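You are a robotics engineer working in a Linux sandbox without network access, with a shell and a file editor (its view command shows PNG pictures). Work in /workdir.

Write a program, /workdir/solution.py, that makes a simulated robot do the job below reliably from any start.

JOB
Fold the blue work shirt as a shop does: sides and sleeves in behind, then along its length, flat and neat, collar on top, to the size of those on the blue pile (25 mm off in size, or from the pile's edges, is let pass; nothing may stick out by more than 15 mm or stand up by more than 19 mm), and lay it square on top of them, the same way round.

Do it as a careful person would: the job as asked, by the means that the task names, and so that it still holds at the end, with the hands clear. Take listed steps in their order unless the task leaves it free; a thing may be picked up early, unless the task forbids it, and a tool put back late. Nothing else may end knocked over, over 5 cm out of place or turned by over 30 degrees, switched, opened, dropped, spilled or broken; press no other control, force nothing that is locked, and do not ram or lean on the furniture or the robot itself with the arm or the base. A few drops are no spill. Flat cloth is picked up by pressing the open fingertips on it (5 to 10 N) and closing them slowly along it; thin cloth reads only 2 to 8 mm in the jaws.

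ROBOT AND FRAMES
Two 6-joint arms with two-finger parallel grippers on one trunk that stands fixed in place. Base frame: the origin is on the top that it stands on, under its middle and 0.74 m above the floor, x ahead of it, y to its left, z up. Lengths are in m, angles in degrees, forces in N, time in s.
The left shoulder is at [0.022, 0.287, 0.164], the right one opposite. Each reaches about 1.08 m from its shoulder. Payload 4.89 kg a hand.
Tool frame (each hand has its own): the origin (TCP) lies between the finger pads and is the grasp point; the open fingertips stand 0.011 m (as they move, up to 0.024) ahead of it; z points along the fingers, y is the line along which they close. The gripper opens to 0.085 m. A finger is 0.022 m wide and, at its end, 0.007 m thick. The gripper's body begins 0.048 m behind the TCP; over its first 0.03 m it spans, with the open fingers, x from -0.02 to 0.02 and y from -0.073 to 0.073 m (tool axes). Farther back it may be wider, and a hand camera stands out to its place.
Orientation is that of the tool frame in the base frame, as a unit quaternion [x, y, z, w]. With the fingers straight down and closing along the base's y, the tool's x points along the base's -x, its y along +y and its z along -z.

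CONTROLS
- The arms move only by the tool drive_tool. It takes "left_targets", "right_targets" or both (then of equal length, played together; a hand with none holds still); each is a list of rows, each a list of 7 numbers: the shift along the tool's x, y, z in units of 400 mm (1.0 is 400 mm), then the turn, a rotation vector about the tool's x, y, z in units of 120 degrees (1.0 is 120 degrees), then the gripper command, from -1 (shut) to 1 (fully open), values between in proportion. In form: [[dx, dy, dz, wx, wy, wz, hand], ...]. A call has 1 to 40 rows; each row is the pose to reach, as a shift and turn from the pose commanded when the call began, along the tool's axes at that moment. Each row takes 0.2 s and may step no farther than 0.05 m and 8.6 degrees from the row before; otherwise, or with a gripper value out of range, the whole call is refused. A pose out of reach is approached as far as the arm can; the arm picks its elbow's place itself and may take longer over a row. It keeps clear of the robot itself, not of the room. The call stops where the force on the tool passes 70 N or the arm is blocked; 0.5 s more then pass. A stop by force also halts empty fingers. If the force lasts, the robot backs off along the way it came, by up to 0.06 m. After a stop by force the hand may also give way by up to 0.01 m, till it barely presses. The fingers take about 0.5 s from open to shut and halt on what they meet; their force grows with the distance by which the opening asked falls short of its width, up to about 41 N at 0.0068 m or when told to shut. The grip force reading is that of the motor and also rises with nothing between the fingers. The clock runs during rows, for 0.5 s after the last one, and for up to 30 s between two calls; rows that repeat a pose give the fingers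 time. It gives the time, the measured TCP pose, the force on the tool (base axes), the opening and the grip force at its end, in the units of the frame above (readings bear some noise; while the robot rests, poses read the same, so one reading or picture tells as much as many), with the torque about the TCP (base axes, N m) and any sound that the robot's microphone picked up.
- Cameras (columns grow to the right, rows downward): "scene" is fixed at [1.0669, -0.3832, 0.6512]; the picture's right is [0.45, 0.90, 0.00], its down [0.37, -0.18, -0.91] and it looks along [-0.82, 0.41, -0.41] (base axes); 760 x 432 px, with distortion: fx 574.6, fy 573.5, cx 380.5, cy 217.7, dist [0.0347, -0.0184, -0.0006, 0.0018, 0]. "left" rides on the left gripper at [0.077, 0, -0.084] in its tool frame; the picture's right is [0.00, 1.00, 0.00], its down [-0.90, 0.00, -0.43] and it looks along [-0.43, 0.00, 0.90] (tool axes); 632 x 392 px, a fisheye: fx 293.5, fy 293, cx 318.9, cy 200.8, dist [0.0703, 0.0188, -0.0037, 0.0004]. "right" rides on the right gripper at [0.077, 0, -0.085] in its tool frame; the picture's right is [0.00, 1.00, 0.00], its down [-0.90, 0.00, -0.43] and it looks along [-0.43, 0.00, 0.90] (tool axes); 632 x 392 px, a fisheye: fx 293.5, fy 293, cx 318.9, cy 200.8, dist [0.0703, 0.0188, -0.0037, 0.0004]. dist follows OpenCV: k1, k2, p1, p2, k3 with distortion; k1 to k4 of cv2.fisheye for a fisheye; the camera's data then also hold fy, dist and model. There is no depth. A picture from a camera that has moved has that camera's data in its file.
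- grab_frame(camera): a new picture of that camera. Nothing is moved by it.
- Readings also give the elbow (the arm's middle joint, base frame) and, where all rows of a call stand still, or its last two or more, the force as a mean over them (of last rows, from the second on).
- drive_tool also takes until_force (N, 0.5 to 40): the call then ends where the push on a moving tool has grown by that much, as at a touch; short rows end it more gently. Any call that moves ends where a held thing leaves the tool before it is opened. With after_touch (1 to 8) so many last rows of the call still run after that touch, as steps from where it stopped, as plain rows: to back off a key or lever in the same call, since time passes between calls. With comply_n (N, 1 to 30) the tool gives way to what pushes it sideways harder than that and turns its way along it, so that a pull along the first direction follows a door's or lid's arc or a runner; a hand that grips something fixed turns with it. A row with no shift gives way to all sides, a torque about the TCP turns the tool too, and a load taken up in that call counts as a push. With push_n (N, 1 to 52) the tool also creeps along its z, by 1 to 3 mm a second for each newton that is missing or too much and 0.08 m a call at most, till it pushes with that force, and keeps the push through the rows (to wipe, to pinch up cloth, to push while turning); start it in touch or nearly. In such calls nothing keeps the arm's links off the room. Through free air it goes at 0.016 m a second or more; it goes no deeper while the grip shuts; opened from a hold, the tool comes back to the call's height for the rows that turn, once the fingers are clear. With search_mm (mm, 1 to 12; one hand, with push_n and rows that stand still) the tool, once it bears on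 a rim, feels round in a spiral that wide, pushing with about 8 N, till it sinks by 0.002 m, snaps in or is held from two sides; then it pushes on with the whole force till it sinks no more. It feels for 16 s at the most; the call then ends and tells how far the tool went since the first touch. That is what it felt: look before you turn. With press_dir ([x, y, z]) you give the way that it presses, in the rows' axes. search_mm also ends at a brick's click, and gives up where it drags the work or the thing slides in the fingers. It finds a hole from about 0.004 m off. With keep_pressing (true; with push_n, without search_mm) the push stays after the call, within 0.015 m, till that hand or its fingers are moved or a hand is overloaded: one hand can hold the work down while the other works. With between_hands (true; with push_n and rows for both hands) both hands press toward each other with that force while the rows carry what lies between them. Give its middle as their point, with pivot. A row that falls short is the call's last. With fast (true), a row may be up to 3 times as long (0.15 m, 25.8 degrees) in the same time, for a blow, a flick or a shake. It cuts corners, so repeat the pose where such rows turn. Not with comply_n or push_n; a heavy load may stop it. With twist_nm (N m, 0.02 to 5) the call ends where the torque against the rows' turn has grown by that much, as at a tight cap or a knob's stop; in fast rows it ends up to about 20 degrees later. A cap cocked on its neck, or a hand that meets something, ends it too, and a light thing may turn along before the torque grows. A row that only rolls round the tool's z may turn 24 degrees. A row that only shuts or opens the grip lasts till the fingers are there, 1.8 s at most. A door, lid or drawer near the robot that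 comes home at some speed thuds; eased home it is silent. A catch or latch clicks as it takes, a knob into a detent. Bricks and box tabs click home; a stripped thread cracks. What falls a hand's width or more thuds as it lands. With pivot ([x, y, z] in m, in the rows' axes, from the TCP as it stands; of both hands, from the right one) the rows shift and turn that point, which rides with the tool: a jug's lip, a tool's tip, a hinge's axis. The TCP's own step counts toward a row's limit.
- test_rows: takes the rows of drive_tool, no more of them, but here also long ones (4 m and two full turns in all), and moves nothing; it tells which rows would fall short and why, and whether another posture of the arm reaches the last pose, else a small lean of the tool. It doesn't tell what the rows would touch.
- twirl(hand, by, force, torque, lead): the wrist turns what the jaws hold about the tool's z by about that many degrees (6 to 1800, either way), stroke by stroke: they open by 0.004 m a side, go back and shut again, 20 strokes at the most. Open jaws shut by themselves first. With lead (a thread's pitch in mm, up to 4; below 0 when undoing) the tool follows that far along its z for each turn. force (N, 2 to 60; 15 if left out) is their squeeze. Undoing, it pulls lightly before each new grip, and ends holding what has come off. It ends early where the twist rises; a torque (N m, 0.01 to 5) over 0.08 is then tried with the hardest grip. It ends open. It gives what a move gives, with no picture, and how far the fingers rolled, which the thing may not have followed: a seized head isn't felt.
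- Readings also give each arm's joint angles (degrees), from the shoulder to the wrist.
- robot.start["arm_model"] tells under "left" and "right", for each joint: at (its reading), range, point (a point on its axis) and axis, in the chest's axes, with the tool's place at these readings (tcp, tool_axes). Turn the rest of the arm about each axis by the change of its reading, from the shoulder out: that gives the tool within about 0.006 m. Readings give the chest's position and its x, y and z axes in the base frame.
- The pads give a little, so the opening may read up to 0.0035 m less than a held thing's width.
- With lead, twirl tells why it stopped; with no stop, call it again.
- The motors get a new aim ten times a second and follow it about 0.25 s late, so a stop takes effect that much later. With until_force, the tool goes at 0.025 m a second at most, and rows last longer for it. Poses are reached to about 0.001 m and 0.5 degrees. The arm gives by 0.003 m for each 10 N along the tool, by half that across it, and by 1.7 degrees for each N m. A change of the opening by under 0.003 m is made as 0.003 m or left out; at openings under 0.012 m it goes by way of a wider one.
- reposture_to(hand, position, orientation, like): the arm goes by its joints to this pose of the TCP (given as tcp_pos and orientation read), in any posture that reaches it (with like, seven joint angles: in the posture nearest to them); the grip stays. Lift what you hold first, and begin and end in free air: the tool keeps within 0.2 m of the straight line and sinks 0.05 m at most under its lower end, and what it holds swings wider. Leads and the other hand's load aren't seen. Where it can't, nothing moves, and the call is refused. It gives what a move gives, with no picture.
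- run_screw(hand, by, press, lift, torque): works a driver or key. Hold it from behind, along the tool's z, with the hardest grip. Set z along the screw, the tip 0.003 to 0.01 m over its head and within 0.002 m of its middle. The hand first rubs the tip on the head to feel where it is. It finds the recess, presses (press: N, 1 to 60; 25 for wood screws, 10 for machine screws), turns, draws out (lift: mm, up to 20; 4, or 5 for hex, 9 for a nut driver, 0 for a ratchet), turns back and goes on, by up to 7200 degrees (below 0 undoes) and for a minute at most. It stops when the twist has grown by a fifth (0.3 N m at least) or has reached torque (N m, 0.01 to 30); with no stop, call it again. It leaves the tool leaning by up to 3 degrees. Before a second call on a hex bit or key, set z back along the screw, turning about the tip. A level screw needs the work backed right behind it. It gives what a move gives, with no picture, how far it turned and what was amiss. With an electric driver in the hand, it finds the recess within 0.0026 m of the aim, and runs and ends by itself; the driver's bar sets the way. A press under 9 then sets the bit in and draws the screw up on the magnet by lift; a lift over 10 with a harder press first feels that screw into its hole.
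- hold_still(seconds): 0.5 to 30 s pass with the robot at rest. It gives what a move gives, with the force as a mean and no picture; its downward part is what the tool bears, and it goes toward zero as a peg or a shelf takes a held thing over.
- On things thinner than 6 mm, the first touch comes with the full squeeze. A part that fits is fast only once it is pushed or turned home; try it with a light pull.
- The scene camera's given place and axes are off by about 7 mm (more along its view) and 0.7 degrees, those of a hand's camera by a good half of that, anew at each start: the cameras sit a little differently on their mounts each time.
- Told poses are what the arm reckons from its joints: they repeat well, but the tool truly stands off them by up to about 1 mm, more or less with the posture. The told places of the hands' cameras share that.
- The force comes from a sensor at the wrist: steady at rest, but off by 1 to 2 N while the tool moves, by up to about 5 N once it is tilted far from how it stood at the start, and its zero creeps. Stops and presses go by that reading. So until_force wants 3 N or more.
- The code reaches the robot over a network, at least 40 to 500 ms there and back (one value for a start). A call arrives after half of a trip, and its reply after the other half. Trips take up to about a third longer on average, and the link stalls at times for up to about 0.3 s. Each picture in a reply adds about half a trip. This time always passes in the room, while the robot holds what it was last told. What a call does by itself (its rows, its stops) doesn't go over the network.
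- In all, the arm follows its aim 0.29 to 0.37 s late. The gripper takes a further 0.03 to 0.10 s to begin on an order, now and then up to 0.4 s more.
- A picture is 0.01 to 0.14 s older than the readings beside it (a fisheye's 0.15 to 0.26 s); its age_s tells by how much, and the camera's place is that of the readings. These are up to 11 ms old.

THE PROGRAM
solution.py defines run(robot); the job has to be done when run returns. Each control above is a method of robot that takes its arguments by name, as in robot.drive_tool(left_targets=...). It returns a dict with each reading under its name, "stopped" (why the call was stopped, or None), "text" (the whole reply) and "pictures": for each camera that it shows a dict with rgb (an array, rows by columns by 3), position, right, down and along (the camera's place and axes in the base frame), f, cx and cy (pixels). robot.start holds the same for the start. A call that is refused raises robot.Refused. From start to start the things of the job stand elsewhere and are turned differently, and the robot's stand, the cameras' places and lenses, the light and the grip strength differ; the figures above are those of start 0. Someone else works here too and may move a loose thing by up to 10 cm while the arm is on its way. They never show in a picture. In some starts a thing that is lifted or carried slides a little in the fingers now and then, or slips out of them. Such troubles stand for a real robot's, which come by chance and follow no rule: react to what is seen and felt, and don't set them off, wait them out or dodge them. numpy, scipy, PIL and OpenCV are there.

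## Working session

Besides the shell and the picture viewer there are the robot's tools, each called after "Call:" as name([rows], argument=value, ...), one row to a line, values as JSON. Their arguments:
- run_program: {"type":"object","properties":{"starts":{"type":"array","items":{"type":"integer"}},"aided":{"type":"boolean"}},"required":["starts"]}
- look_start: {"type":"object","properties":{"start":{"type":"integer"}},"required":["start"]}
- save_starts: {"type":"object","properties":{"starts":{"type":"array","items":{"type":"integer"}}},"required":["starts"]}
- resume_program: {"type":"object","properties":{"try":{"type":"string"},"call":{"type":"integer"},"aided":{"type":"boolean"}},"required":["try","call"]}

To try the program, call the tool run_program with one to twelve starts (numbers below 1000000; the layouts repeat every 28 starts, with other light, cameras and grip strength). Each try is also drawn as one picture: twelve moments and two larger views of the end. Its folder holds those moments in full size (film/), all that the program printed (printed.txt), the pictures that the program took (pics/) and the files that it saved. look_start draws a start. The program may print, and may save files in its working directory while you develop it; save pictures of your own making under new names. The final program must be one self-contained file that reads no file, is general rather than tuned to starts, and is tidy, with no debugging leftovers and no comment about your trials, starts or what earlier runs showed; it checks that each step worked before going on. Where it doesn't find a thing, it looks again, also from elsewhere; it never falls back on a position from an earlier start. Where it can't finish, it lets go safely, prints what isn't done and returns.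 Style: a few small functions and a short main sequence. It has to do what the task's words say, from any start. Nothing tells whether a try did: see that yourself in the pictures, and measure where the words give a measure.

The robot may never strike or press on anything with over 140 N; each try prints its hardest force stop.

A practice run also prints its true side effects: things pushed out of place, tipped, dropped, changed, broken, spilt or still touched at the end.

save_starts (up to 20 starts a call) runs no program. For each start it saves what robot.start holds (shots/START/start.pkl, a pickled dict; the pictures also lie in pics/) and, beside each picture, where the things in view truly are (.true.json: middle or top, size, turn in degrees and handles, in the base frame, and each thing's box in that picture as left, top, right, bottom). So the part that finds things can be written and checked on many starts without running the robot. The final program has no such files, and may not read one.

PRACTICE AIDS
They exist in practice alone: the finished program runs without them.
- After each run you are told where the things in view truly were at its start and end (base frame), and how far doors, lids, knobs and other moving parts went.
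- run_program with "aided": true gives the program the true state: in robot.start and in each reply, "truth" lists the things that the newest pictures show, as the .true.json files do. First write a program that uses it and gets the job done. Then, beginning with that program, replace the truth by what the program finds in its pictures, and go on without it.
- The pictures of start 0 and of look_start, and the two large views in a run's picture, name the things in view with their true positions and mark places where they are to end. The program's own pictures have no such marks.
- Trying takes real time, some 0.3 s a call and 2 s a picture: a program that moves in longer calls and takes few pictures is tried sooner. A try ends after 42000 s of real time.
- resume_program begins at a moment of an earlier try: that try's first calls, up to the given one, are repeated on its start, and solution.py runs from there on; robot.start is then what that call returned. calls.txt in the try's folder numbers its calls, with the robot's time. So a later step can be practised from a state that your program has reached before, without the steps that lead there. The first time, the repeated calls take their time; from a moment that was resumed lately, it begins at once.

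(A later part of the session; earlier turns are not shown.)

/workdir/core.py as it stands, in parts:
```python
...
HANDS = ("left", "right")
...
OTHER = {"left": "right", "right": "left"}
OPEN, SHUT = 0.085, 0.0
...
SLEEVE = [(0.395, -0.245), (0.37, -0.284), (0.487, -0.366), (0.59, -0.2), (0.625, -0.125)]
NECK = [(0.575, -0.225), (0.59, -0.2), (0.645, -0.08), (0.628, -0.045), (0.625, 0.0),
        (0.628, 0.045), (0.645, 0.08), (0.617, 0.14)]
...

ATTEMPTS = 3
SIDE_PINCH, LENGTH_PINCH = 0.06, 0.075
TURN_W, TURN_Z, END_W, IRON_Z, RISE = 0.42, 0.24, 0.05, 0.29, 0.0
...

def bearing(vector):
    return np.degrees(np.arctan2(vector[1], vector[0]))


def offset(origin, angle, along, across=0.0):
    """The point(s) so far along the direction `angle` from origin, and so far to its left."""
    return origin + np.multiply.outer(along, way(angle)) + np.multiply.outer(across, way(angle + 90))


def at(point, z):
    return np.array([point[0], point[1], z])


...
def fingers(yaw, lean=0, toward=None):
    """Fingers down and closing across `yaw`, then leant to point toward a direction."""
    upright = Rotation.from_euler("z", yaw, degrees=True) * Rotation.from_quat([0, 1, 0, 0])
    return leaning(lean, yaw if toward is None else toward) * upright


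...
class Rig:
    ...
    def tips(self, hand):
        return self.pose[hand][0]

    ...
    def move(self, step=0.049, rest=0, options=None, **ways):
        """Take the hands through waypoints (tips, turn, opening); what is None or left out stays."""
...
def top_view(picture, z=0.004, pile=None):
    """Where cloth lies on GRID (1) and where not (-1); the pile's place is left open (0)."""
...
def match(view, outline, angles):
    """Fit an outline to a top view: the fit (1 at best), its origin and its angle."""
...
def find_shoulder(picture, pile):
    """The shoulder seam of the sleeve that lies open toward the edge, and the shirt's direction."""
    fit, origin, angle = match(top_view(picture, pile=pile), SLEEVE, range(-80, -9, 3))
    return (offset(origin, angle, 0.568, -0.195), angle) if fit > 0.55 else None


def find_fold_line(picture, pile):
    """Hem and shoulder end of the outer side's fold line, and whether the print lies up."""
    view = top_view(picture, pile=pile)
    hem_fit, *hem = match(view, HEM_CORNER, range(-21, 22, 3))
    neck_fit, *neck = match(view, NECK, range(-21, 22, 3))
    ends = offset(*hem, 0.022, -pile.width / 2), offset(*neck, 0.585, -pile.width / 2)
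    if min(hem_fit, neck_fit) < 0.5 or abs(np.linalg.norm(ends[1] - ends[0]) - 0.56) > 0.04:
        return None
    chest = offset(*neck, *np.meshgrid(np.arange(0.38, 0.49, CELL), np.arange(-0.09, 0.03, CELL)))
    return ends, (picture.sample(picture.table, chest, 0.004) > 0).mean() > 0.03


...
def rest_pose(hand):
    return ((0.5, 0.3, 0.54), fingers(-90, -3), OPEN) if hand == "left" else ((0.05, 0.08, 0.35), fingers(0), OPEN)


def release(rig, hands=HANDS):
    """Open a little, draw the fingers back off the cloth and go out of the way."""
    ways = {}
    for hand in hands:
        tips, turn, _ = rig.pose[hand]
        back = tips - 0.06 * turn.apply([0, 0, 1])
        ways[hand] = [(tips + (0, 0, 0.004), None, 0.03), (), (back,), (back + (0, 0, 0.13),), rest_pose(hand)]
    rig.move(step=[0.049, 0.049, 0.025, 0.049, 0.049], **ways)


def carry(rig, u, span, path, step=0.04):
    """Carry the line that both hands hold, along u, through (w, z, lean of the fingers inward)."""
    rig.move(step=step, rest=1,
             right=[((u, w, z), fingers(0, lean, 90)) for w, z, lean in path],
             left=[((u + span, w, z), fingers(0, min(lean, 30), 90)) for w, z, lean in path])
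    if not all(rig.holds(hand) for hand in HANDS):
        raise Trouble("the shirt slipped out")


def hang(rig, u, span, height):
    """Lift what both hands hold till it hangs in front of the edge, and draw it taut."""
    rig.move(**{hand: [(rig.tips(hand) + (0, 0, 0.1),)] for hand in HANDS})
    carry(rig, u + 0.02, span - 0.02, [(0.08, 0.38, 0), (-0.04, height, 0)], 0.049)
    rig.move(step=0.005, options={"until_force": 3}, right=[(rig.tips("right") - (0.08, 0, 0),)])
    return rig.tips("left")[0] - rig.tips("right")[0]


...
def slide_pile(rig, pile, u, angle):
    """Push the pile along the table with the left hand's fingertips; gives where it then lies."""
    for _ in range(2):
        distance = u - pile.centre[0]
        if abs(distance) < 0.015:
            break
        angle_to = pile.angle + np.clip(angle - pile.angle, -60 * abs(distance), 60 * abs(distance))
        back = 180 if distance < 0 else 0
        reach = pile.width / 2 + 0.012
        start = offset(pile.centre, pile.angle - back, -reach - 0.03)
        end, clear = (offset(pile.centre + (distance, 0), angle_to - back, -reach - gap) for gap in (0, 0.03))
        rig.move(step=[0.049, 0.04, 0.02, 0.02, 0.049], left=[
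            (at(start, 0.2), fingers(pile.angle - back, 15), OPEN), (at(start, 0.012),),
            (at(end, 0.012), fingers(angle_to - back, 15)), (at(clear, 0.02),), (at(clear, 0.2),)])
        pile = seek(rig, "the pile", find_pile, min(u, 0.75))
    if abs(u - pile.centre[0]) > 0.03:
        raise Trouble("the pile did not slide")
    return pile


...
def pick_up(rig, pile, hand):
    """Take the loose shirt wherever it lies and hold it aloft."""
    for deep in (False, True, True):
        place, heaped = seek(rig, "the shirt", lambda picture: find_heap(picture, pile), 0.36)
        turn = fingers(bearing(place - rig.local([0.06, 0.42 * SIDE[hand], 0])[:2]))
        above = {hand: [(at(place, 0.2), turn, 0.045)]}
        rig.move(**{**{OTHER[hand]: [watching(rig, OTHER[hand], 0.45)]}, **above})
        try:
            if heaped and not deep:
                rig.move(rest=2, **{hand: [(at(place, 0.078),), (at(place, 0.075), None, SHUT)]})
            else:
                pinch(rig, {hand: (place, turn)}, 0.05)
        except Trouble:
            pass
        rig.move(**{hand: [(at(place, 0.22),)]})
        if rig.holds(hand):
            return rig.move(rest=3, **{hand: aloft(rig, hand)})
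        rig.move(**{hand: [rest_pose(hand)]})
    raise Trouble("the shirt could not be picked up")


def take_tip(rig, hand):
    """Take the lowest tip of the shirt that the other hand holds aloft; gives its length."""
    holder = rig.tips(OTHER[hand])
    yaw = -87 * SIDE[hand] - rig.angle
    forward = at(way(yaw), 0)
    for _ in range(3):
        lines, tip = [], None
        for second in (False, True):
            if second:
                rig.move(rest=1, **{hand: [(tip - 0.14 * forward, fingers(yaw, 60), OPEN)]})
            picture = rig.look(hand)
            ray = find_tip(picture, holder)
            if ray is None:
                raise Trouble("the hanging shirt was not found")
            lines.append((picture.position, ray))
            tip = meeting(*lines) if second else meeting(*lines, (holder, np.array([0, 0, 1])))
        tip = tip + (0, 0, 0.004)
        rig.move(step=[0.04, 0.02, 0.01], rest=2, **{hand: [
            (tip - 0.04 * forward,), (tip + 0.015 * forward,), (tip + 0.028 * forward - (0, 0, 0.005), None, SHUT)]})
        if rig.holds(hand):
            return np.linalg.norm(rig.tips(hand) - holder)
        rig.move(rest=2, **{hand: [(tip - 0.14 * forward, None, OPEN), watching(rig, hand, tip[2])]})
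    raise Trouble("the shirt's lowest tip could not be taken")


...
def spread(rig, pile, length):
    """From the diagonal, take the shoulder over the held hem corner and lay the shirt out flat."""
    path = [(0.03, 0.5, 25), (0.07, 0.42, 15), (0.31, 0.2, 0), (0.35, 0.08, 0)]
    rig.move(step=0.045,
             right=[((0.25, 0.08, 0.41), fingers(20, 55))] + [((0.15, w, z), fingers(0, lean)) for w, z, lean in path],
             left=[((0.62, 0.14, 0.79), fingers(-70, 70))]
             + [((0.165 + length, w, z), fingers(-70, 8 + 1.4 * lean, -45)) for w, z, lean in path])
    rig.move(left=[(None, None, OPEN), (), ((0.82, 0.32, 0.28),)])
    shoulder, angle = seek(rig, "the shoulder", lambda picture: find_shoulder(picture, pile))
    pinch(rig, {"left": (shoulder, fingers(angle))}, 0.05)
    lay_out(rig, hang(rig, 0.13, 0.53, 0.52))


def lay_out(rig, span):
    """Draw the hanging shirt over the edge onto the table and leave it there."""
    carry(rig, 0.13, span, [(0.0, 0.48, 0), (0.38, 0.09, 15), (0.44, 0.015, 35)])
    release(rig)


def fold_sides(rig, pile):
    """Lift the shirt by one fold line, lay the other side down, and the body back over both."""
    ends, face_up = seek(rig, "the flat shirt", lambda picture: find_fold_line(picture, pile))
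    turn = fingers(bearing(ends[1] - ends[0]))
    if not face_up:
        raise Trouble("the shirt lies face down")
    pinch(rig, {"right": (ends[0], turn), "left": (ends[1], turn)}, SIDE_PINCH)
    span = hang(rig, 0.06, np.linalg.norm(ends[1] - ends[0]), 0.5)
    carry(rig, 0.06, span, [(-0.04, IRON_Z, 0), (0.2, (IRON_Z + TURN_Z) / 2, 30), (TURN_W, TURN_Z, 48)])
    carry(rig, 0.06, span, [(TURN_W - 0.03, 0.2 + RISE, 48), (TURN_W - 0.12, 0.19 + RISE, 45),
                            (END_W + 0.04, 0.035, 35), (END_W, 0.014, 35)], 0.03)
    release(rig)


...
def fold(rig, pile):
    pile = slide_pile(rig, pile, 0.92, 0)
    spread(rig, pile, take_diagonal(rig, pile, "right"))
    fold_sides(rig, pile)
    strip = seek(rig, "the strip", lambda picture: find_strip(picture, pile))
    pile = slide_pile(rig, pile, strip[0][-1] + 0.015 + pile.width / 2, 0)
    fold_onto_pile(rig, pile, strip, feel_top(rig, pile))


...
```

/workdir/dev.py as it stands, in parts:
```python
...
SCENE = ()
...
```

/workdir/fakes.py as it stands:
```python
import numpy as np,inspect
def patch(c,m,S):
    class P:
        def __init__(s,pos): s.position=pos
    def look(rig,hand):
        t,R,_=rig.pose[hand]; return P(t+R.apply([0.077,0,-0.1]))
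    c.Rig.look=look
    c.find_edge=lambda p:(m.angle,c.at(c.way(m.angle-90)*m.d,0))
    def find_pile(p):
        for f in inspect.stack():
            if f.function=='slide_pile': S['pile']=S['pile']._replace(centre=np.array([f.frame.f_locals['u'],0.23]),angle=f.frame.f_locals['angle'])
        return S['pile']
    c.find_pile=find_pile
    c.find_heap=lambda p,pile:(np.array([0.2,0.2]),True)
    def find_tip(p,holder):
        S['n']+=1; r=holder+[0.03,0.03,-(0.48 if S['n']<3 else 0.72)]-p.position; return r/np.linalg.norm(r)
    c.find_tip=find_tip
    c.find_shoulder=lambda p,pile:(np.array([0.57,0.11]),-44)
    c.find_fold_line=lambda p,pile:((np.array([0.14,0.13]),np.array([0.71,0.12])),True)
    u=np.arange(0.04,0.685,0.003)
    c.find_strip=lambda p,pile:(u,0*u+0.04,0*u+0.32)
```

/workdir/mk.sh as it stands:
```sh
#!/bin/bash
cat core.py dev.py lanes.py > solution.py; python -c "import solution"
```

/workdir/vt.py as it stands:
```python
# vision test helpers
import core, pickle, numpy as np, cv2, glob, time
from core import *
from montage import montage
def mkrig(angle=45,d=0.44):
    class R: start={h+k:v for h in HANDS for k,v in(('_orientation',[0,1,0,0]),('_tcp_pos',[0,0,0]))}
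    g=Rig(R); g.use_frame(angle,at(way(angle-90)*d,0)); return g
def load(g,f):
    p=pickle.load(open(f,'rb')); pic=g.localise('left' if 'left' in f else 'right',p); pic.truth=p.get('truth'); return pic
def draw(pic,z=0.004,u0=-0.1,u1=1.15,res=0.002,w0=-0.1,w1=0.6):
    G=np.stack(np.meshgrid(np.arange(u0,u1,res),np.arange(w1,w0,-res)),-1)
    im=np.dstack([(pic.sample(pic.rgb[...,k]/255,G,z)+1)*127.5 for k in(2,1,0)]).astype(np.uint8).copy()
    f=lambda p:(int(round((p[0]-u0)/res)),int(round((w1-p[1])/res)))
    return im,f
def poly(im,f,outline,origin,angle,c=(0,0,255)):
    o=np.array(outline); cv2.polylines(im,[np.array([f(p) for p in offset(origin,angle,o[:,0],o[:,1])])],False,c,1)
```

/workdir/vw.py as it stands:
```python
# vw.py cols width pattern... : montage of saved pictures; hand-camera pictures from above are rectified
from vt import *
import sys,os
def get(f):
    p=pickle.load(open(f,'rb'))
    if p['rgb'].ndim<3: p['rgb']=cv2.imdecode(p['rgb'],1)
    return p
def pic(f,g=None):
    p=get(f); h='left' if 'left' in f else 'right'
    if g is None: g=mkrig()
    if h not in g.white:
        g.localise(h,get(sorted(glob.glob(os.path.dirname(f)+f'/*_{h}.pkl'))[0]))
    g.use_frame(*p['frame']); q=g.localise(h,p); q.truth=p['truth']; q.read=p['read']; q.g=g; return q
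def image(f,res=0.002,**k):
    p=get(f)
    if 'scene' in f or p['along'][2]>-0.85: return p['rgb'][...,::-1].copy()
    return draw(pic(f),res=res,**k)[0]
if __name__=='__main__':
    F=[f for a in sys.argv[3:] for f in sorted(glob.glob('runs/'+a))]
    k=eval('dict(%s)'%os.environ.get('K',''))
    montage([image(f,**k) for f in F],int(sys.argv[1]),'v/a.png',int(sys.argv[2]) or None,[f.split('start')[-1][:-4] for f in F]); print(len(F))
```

View /workdir/v/a.png

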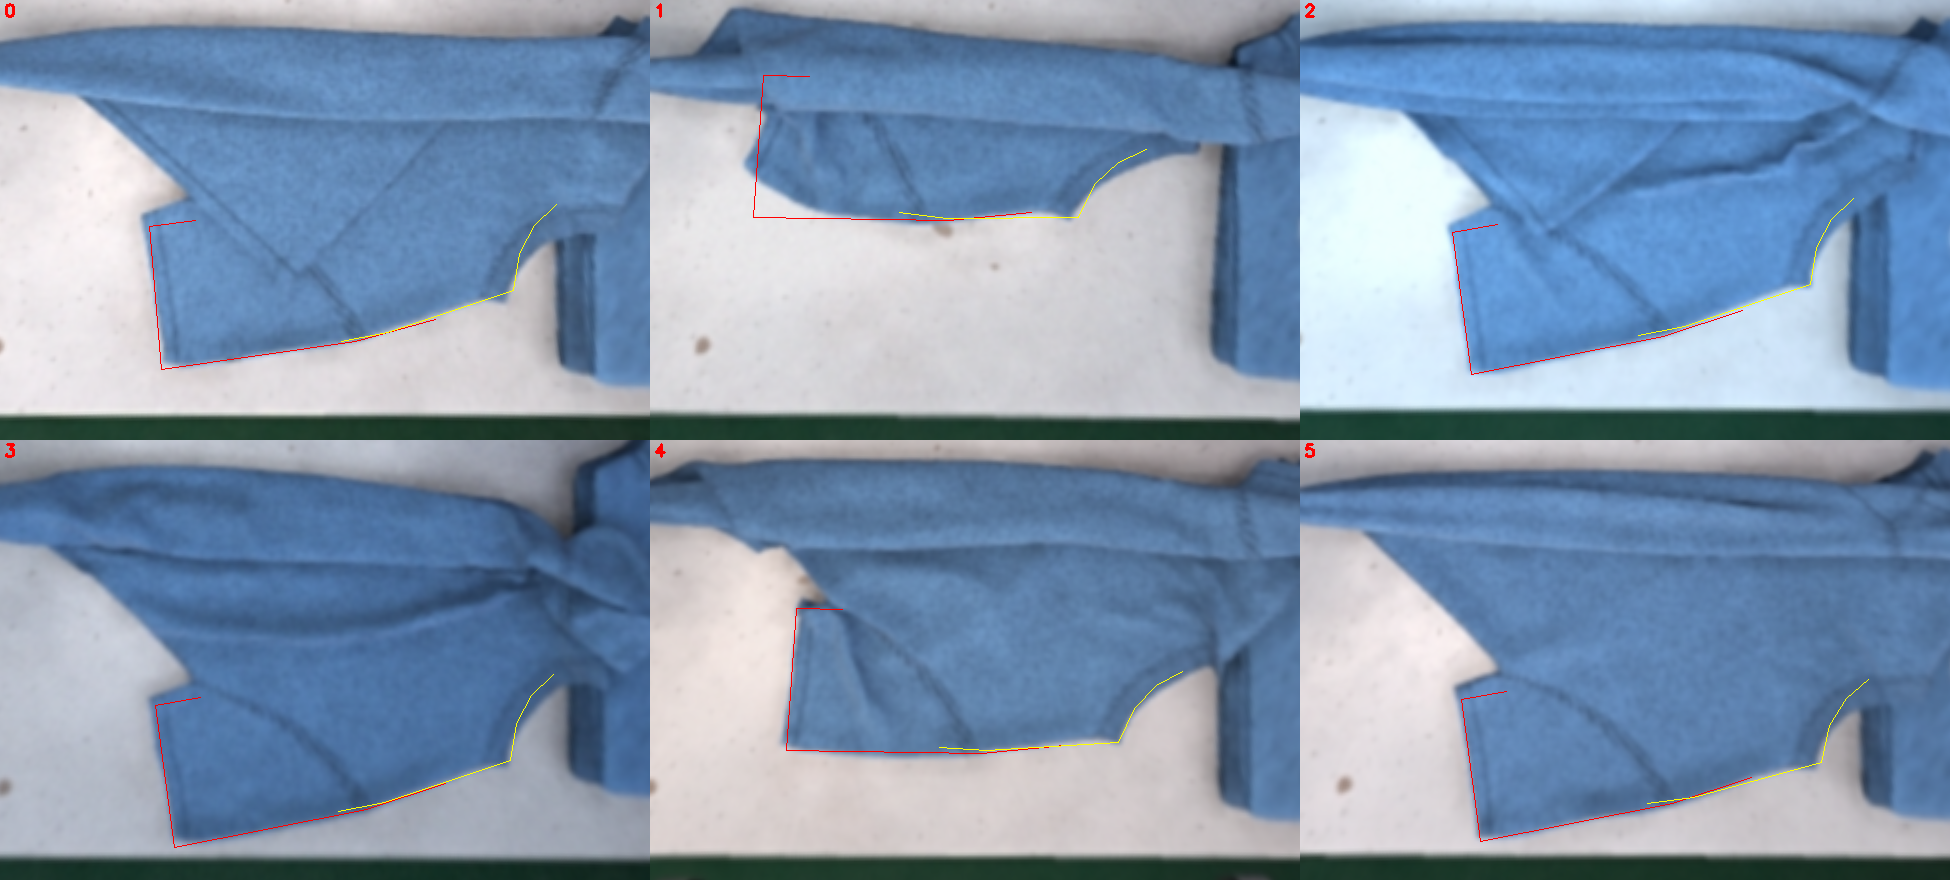

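```bash
cd /workdir; python - <<'E'
s=open('core.py').read()
def rep(a,b):
    global s
    assert s.count(a)==1,(a,s.count(a)); s=s.replace(a,b)
rep('''NECK = [(0.575''','''SHOULDER = [(0.545, -0.272), (0.59, -0.2), (0.645, -0.08), (0.622, -0.05), (0.614, -0.02), (0.614, 0.01)]
NECK = [(0.575''')
rep('''    fit, origin, angle = match(top_view(picture, pile=pile), SLEEVE, range(-80, -9, 3))
''','''    view = top_view(picture, pile=pile)
    fit, origin, angle = max((match(view, part, range(-80, -24, 3)) for part in (SLEEVE, SHOULDER)), key=lambda m: m[0])
''')
rep("reach = pile.width / 2 + 0.012","reach = pile.width / 2 + 0.002")
rep("if abs(distance) < 0.015:","if abs(distance) < 0.02:")
rep("start = offset(pile.centre, pile.angle - back, -reach - 0.03)","start = offset(pile.centre, pile.angle - back, -reach - 0.04)")
rep('''def carry(rig, u, span, path, step=0.04):''','''def carry(rig, u, span, path, step=0.04, twist=0):''')
rep('''right=[((u, w, z), fingers(0, lean, 90)) for w, z, lean in path],''','''right=[((u, w, z), fingers(twist, lean, 90)) for w, z, lean in path],''')
rep('''    """Lift what both hands hold till it hangs in front of the edge, and draw it taut."""
    rig.move(**{hand: [(rig.tips(hand) + (0, 0, 0.1),)] for hand in HANDS})
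    carry(rig, u + 0.02, span - 0.02, [(0.08, 0.38, 0), (-0.04, height, 0)], 0.049)
    rig.move(step=0.005, options={"until_force": 3}, right=[(rig.tips("right") - (0.08, 0, 0),)])
    return rig.tips("left")[0] - rig.tips("right")[0]
''','''    """Lift what both hands hold till it hangs taut in front of the edge."""
    rig.move(**{hand: [(rig.tips(hand) + (0, 0, 0.1),)] for hand in HANDS})
    carry(rig, u, span, [(0.08, 0.38, 0), (-0.04, height, 0)], 0.049)
''')
rep('''    lay_out(rig, hang(rig, 0.13, 0.53, 0.52))


def lay_out(rig, span):
    """Draw the hanging shirt over the edge onto the table and leave it there."""
    carry(rig, 0.13, span, [(0.0, 0.48, 0), (0.38, 0.09, 15), (0.44, 0.015, 35)])
    release(rig)
''','''    lay_out(rig, 0.58)


def lay_out(rig, span):
    """Hang the shirt, draw it over the edge onto the table and leave it there."""
    hang(rig, 0.1, span, 0.52)
    carry(rig, 0.1, span, [(0.0, 0.48, 0), (0.38, 0.09, 15), (0.44, 0.018, 30)], twist=30)
    release(rig)
''')
rep('''    span = hang(rig, 0.06, np.linalg.norm(ends[1] - ends[0]), 0.5)
''','''    span = SPAN
    hang(rig, 0.06, span, 0.5)
''')
rep("ATTEMPTS = 3","ATTEMPTS = 3\nSPAN = 0.575")
rep("slide_pile(rig, pile, 0.92, 0)","slide_pile(rig, pile, 0.935, 0)")
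rep('''rig.move(rest=2, **{hand: [(at(place, 0.078),), (at(place, 0.075), None, SHUT)]})''','''rig.move(**{hand: [(at(place, 0.076),), (None, None, SHUT)]})''')
rep('''rig.move(step=[0.04, 0.02, 0.01], rest=2, **{hand: [''','''rig.move(step=[0.04, 0.02, 0.01], rest=1, **{hand: [''')
rep('''        ways[hand] = [(tips + (0, 0, 0.004), None, 0.03), (), (back,), (back + (0, 0, 0.13),), rest_pose(hand)]''',
'''        eased = tips + 0.005 * way3(rig.tips(OTHER[hand]) - tips)
        ways[hand] = [(eased,), (eased + (0, 0, 0.004), None, 0.03), (back,), (back + (0, 0, 0.13),), rest_pose(hand)]''')
rep('''def bearing(vector):''','''def way3(vector):
    return vector / np.linalg.norm(vector)


def bearing(vector):''')
rep('''rig.move(step=[0.049, 0.049, 0.025, 0.049, 0.049], **ways)''','''rig.move(step=[0.049, 0.004, 0.025, 0.049, 0.049], **ways)''')
open('core.py','w').write(s)
E
sed -i 's/np.array(\[0.14,0.13\]),np.array(\[0.71,0.12\])/np.array([0.12,0.1]),np.array([0.68,0.1])/' fakes.py
python mock.py 1 6 11; grep -n "def move" -A22 core.py | tail -12
```

```text
NEAR fold:609>fold_onto_pile:584>follow:574 {'arms': (0.017, 32)} of 36
start 1 calls 48 time 168 {'survey': 5, 'seek': 3, 'fold>slide_pile': 24, 'fold>take_diagonal': 31, 'fold>spread': 33, 'fold>fold_sides': 26, 'fold>seek': 1, 'fold>feel_top': 8, 'fold>fold_onto_pile': 26, 'slide_pile': 8, 'slide_pile>seek': 3}
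NEAR fold:605>spread:532>lay_out:538>carry:381 {'pole right': (0.015, 21)} of 22
NEAR fold:605>spread:532>lay_out:539>release:376 {'pole right': (0.018, 2)} of 22
NEAR fold:609>fold_onto_pile:584>follow:574 {'arms': (0.006, 32)} of 36
start 6 calls 48 time 167 {'survey': 4, 'seek': 3, 'fold>slide_pile': 24, 'fold>take_diagonal': 31, 'fold>spread': 33, 'fold>fold_sides': 26, 'fold>seek': 1, 'fold>feel_top': 8, 'fold>fold_onto_pile': 26, 'slide_pile': 8, 'slide_pile>seek': 3}
start 11 calls 48 time 168 {'survey': 4, 'seek': 3, 'fold>slide_pile': 24, 'fold>take_diagonal': 31, 'fold>spread': 33, 'fold>fold_sides': 26, 'fold>seek': 1, 'fold>feel_top': 8, 'fold>fold_onto_pile': 26, 'slide_pile': 8, 'slide_pile>seek': 3}
134-                shift = np.linalg.norm(tips - old[0]) + 0.024 * np.linalg.norm(spin) + 0.16 * abs(opening - old[2])
135-                count = max(count, shift / (step[leg] if np.ndim(step) else step), np.linalg.norm(spin) / 0.145)
136-                legs[hand] = old, tips - old[0], spin, opening
137-            for hand, (old, shift, spin, opening) in legs.items():
138-                paths[hand] += [(old[0] + t * shift, old[1] * Rotation.from_rotvec(t * spin), opening)
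139-                                for t in np.linspace(0, 1, int(np.ceil(count)) + 1)[1:]]
140-        self.play({hand: path[1:] + path[-1:] * rest for hand, path in paths.items()}, **(options or {}))
141-
142-    def play(self, paths, **options):
143-        """Send poses as rows, in as few calls as may be, and see that they were reached."""
144-        while all(paths.values()):
145-            rows = {hand: [self.row(hand, pose) for pose in path[:40]] for hand, path in paths.items()}
```

```bash
cd /workdir; sed -i 's/rig.move(\*\*{hand: \[(at(place, 0.076),), (None, None, SHUT)\]})/rig.move(rest=1, **{hand: [(at(place, 0.076),), (None, None, SHUT)]})/' core.py
cat > lanes.py <<'E'
COMMON = dict(SCENE=('carry', 'follow'))
LANES = {
    57: {},
    58: dict(SIDE_PINCH=0.05, LENGTH_PINCH=0.06),
    59: dict(RISE=0.04, SPAN=0.585),
    60: dict(TURN_W=0.44, TURN_Z=0.2, IRON_Z=0.24),
    63: dict(TURN_W=0.38, TURN_Z=0.28, IRON_Z=0.3, RISE=0.04),
    67: dict(SIDE_PINCH=0.07, LENGTH_PINCH=0.085, SPAN=0.585),
}
E
./mk.sh
```

```text
(no output)
```

Call:
run_program(starts=[57,58,59,60,63,67], aided=true)

```text
start 57: the program ran to its end; ended at 145 s after 59 calls; force stops 0; side effects: shirt pile was pushed out of place; picture: runs/015_start57/film.png
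truly, at the start (base frame, m): blue work shirt middle [0.283, -0.019, 0.045], its own corners (two of the hem, then the upper outer ends) [[0.275, -0.028, 0.055], [0.361, -0.056, 0.002], [0.294, -0.044, 0.001], [0.35, 0.087, 0.001]], the middle of its top edge [0.307, 0.011, 0.004], 13% lying open; folded blue work shirt middle [0.622, 0.302, 0.029], turned 55.0 degrees; folded blue work shirt middle [0.618, 0.304, 0.009], turned 53.0 degrees
truly, at the end (base frame, m): blue work shirt middle [0.478, 0.093, 0.008], its own corners (two of the hem, then the upper outer ends) [[0.243, -0.166, 0.002], [0.301, -0.228, 0.011], [0.557, 0.286, 0.01], [0.659, 0.149, 0.001]], the middle of its top edge [0.701, 0.284, 0.002], 46% lying open
Not done: a move fell short

start 58: the program ran to its end; ended at 153 s after 58 calls; force stops 0; side effects: shirt pile was pushed out of place; picture: runs/015_start58/film.png
truly, at the start (base frame, m): blue work shirt middle [0.339, -0.027, 0.045], its own corners (two of the hem, then the upper outer ends) [[0.329, -0.034, 0.055], [0.408, -0.079, 0.002], [0.345, -0.053, 0.001], [0.427, 0.063, 0.001]], the middle of its top edge [0.369, -0.003, 0.004], 13% lying open; folded blue work shirt middle [0.718, 0.412, 0.029], turned 41.0 degrees; folded blue work shirt middle [0.724, 0.425, 0.009], turned 39.0 degrees
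truly, at the end (base frame, m): blue work shirt middle [0.472, 0.084, 0.009], its own corners (two of the hem, then the upper outer ends) [[0.226, -0.18, 0.002], [0.283, -0.221, 0.004], [0.557, 0.284, 0.01], [0.677, 0.121, 0.001]], the middle of its top edge [0.688, 0.284, 0.002], 44% lying open
Not done: a move fell short

start 59: the program ran to its end; ended at 175 s after 71 calls; force stops 0; side effects: shirt pile was pushed out of place; picture: runs/015_start59/film.png
truly, at the start (base frame, m): blue work shirt middle [0.331, -0.038, 0.045], its own corners (two of the hem, then the upper outer ends) [[0.327, -0.049, 0.055], [0.417, -0.049, 0.002], [0.349, -0.058, 0.001], [0.363, 0.084, 0.001]], the middle of its top edge [0.345, -0.002, 0.004], 13% lying open; folded blue work shirt middle [0.59, 0.256, 0.029], turned 48.0 degrees; folded blue work shirt middle [0.59, 0.263, 0.009], turned 45.0 degrees
truly, at the end (base frame, m): blue work shirt middle [0.78, 0.439, 0.052], its own corners (two of the hem, then the upper outer ends) [[0.599, 0.462, 0.047], [0.797, 0.613, 0.055], [0.739, 0.539, 0.05], [0.72, 0.513, 0.051]], the middle of its top edge [0.647, 0.554, 0.041], 30% lying open

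start 60: the program ran to its end; ended at 161 s after 60 calls; force stops 0; side effects: shirt pile was pushed out of place; picture: runs/015_start60/film.png
truly, at the start (base frame, m): blue work shirt middle [0.319, 0.046, 0.045], its own corners (two of the hem, then the upper outer ends) [[0.311, 0.037, 0.055], [0.395, 0.005, 0.002], [0.329, 0.021, 0.001], [0.391, 0.149, 0.001]], the middle of its top edge [0.345, 0.075, 0.004], 13% lying open; folded blue work shirt middle [0.625, 0.355, 0.029], turned 44.0 degrees; folded blue work shirt middle [0.628, 0.366, 0.009], turned 42.0 degrees
truly, at the end (base frame, m): blue work shirt middle [0.474, 0.083, 0.007], its own corners (two of the hem, then the upper outer ends) [[0.215, -0.17, 0.002], [0.286, -0.227, 0.004], [0.563, 0.275, 0.006], [0.671, 0.131, 0.001]], the middle of its top edge [0.688, 0.29, 0.002], 48% lying open
Not done: a move fell short

start 63: the program ran to its end; ended at 143 s after 59 calls; force stops 0; side effects: shirt pile was pushed out of place; picture: runs/015_start63/film.png
truly, at the start (base frame, m): blue work shirt middle [0.273, 0.007, 0.045], its own corners (two of the hem, then the upper outer ends) [[0.265, -0.002, 0.055], [0.351, -0.029, 0.002], [0.284, -0.017, 0.001], [0.34, 0.114, 0.001]], the middle of its top edge [0.297, 0.038, 0.004], 13% lying open; folded blue work shirt middle [0.631, 0.393, 0.029], turned 50.0 degrees; folded blue work shirt middle [0.63, 0.399, 0.009], turned 47.0 degrees
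truly, at the end (base frame, m): blue work shirt middle [0.42, 0.128, 0.007], its own corners (two of the hem, then the upper outer ends) [[0.158, -0.109, 0.002], [0.236, -0.186, 0.004], [0.515, 0.316, 0.005], [0.595, 0.194, 0.001]], the middle of its top edge [0.644, 0.325, 0.002], 50% lying open
Not done: a move fell short

start 67: the program ran to its end; ended at 143 s after 58 calls; force stops 0; side effects: shirt pile was pushed out of place; picture: runs/015_start67/film.png
truly, at the start (base frame, m): blue work shirt middle [0.354, -0.043, 0.045], its own corners (two of the hem, then the upper outer ends) [[0.345, -0.051, 0.055], [0.426, -0.092, 0.002], [0.361, -0.069, 0.001], [0.436, 0.052, 0.001]], the middle of its top edge [0.383, -0.018, 0.004], 13% lying open; folded blue work shirt middle [0.726, 0.349, 0.029], turned 53.0 degrees; folded blue work shirt middle [0.722, 0.352, 0.009], turned 50.0 degrees
truly, at the end (base frame, m): blue work shirt middle [0.506, 0.059, 0.007], its own corners (two of the hem, then the upper outer ends) [[0.224, -0.156, 0.002], [0.323, -0.262, 0.005], [0.591, 0.239, 0.014], [0.671, 0.138, 0.001]], the middle of its top edge [0.733, 0.255, 0.002], 53% lying open
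```

```bash
cd /workdir; for s in 57 58 59 60 63 67; do echo == $s; sed -n '/find_fold_line/,$p' runs/015_start$s/log.txt | grep -v "truth" | cut -c1-330 | tail -n 32 | grep -E "find_|feel_top [0-9]|reach|short|stopped|Error|Trouble|fold_onto" ; done;  python vw.py 3 600 '015*/*sides_left*' '015*/04[5-9]_seek_left*' '015*/05[0-1]_seek_left*'
```

```text
== 57
  File "solution.py", line 579, in fold_onto_pile
    raise Trouble(self.state["stopped"] or "a move fell short")
<run_path>.Trouble: a move fell short
    raise Trouble(self.state["stopped"] or "a move fell short")
<run_path>.Trouble: a move fell short
== 58
  File "solution.py", line 579, in fold_onto_pile
    raise Trouble(self.state["stopped"] or "a move fell short")
<run_path>.Trouble: a move fell short
    raise Trouble(self.state["stopped"] or "a move fell short")
<run_path>.Trouble: a move fell short
== 59
    find_pile Pile(centre=array([0.861, 0.21 ]), angle=np.float64(0.5), width=0.28, length=0.365)
56 feel_top t 137.8 wall 1906 | l [0.86, 0.21, 0.061] w0.0408 F[-0.1, -0.6, -0.4] | r [0.051, 0.079, 0.359] w0.0852 F[-0.4, 0.1, -0.4] stopped in row 14 (left hand): the force on the tool changed by as much as was asked; the commanded pose now lies on the row's line, as far along as the tool got
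    feel_top 0.03891221246566287
58 fold_onto_pile t 143.5 wall 1910 | l [0.351, 0.084, 0.139] w0.0408 F[-0.9, -1.2, 0.5] | r [0.355, 0.308, 0.127] w0.0852 F[-1.5, -0.1, 1.2] 
59 fold_onto_pile>pinch t 145.2 wall 1922 | l [0.352, 0.086, 0.019] w0.076 F[-1.3, 0.3, 6.8] | r [0.356, 0.31, 0.019] w0.076 F[-3.1, -1.7, 11.9] 
60 fold_onto_pile>pinch t 149.2 wall 1980 | l [0.352, 0.083, 0.028] w0.0064 F[-1.1, -1.3, 8.1] | r [0.356, 0.314, 0.028] w0.0064 F[-1.7, -0.6, 7.3] 
61 fold_onto_pile>follow t 156.8 wall 2085 | l [0.965, 0.419, 0.368] w0.006 F[-1.3, -1.2, 0.7] | r [0.734, 0.412, 0.358] w0.0052 F[-2.3, -0.7, -2.3] 
63 fold_onto_pile>follow t 162.1 wall 2158 | l [0.964, 0.062, 0.079] w0.0064 F[-1.1, 2.7, 4.8] | r [0.743, 0.048, 0.073] w0.0052 F[-0.3, 2.1, 1.1] 
65 fold_onto_pile>release t 169.1 wall 2193 | l [0.5, 0.302, 0.548] w0.0852 F[-0.3, -0.6, 0.6] | r [0.05, 0.081, 0.36] w0.0852 F[0.0, -0.1, -0.1] 
    find_pile None
    find_pile None
    find_pile None
    slide_pile(rig, seek(rig, "the pile", find_pile, 0.75), home.centre[0], home.angle)
    raise Trouble(f"{what} was not found")
<run_path>.Trouble: the pile was not found
== 60
    raise Trouble(self.state["stopped"] or "a move fell short")
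<run_path>.Trouble: a move fell short
    raise Trouble(self.state["stopped"] or "a move fell short")
<run_path>.Trouble: stopped in row 1 (left hand): the arm was blocked (arm near the other arm); the commanded pose is now the measured one
== 63
    raise Trouble(self.state["stopped"] or "a move fell short")
<run_path>.Trouble: a move fell short
    raise Trouble(self.state["stopped"] or "a move fell short")
<run_path>.Trouble: a move fell short
== 67
    fold_onto_pile(rig, pile, strip, feel_top(rig, pile))
  File "solution.py", line 581, in fold_onto_pile
12
```

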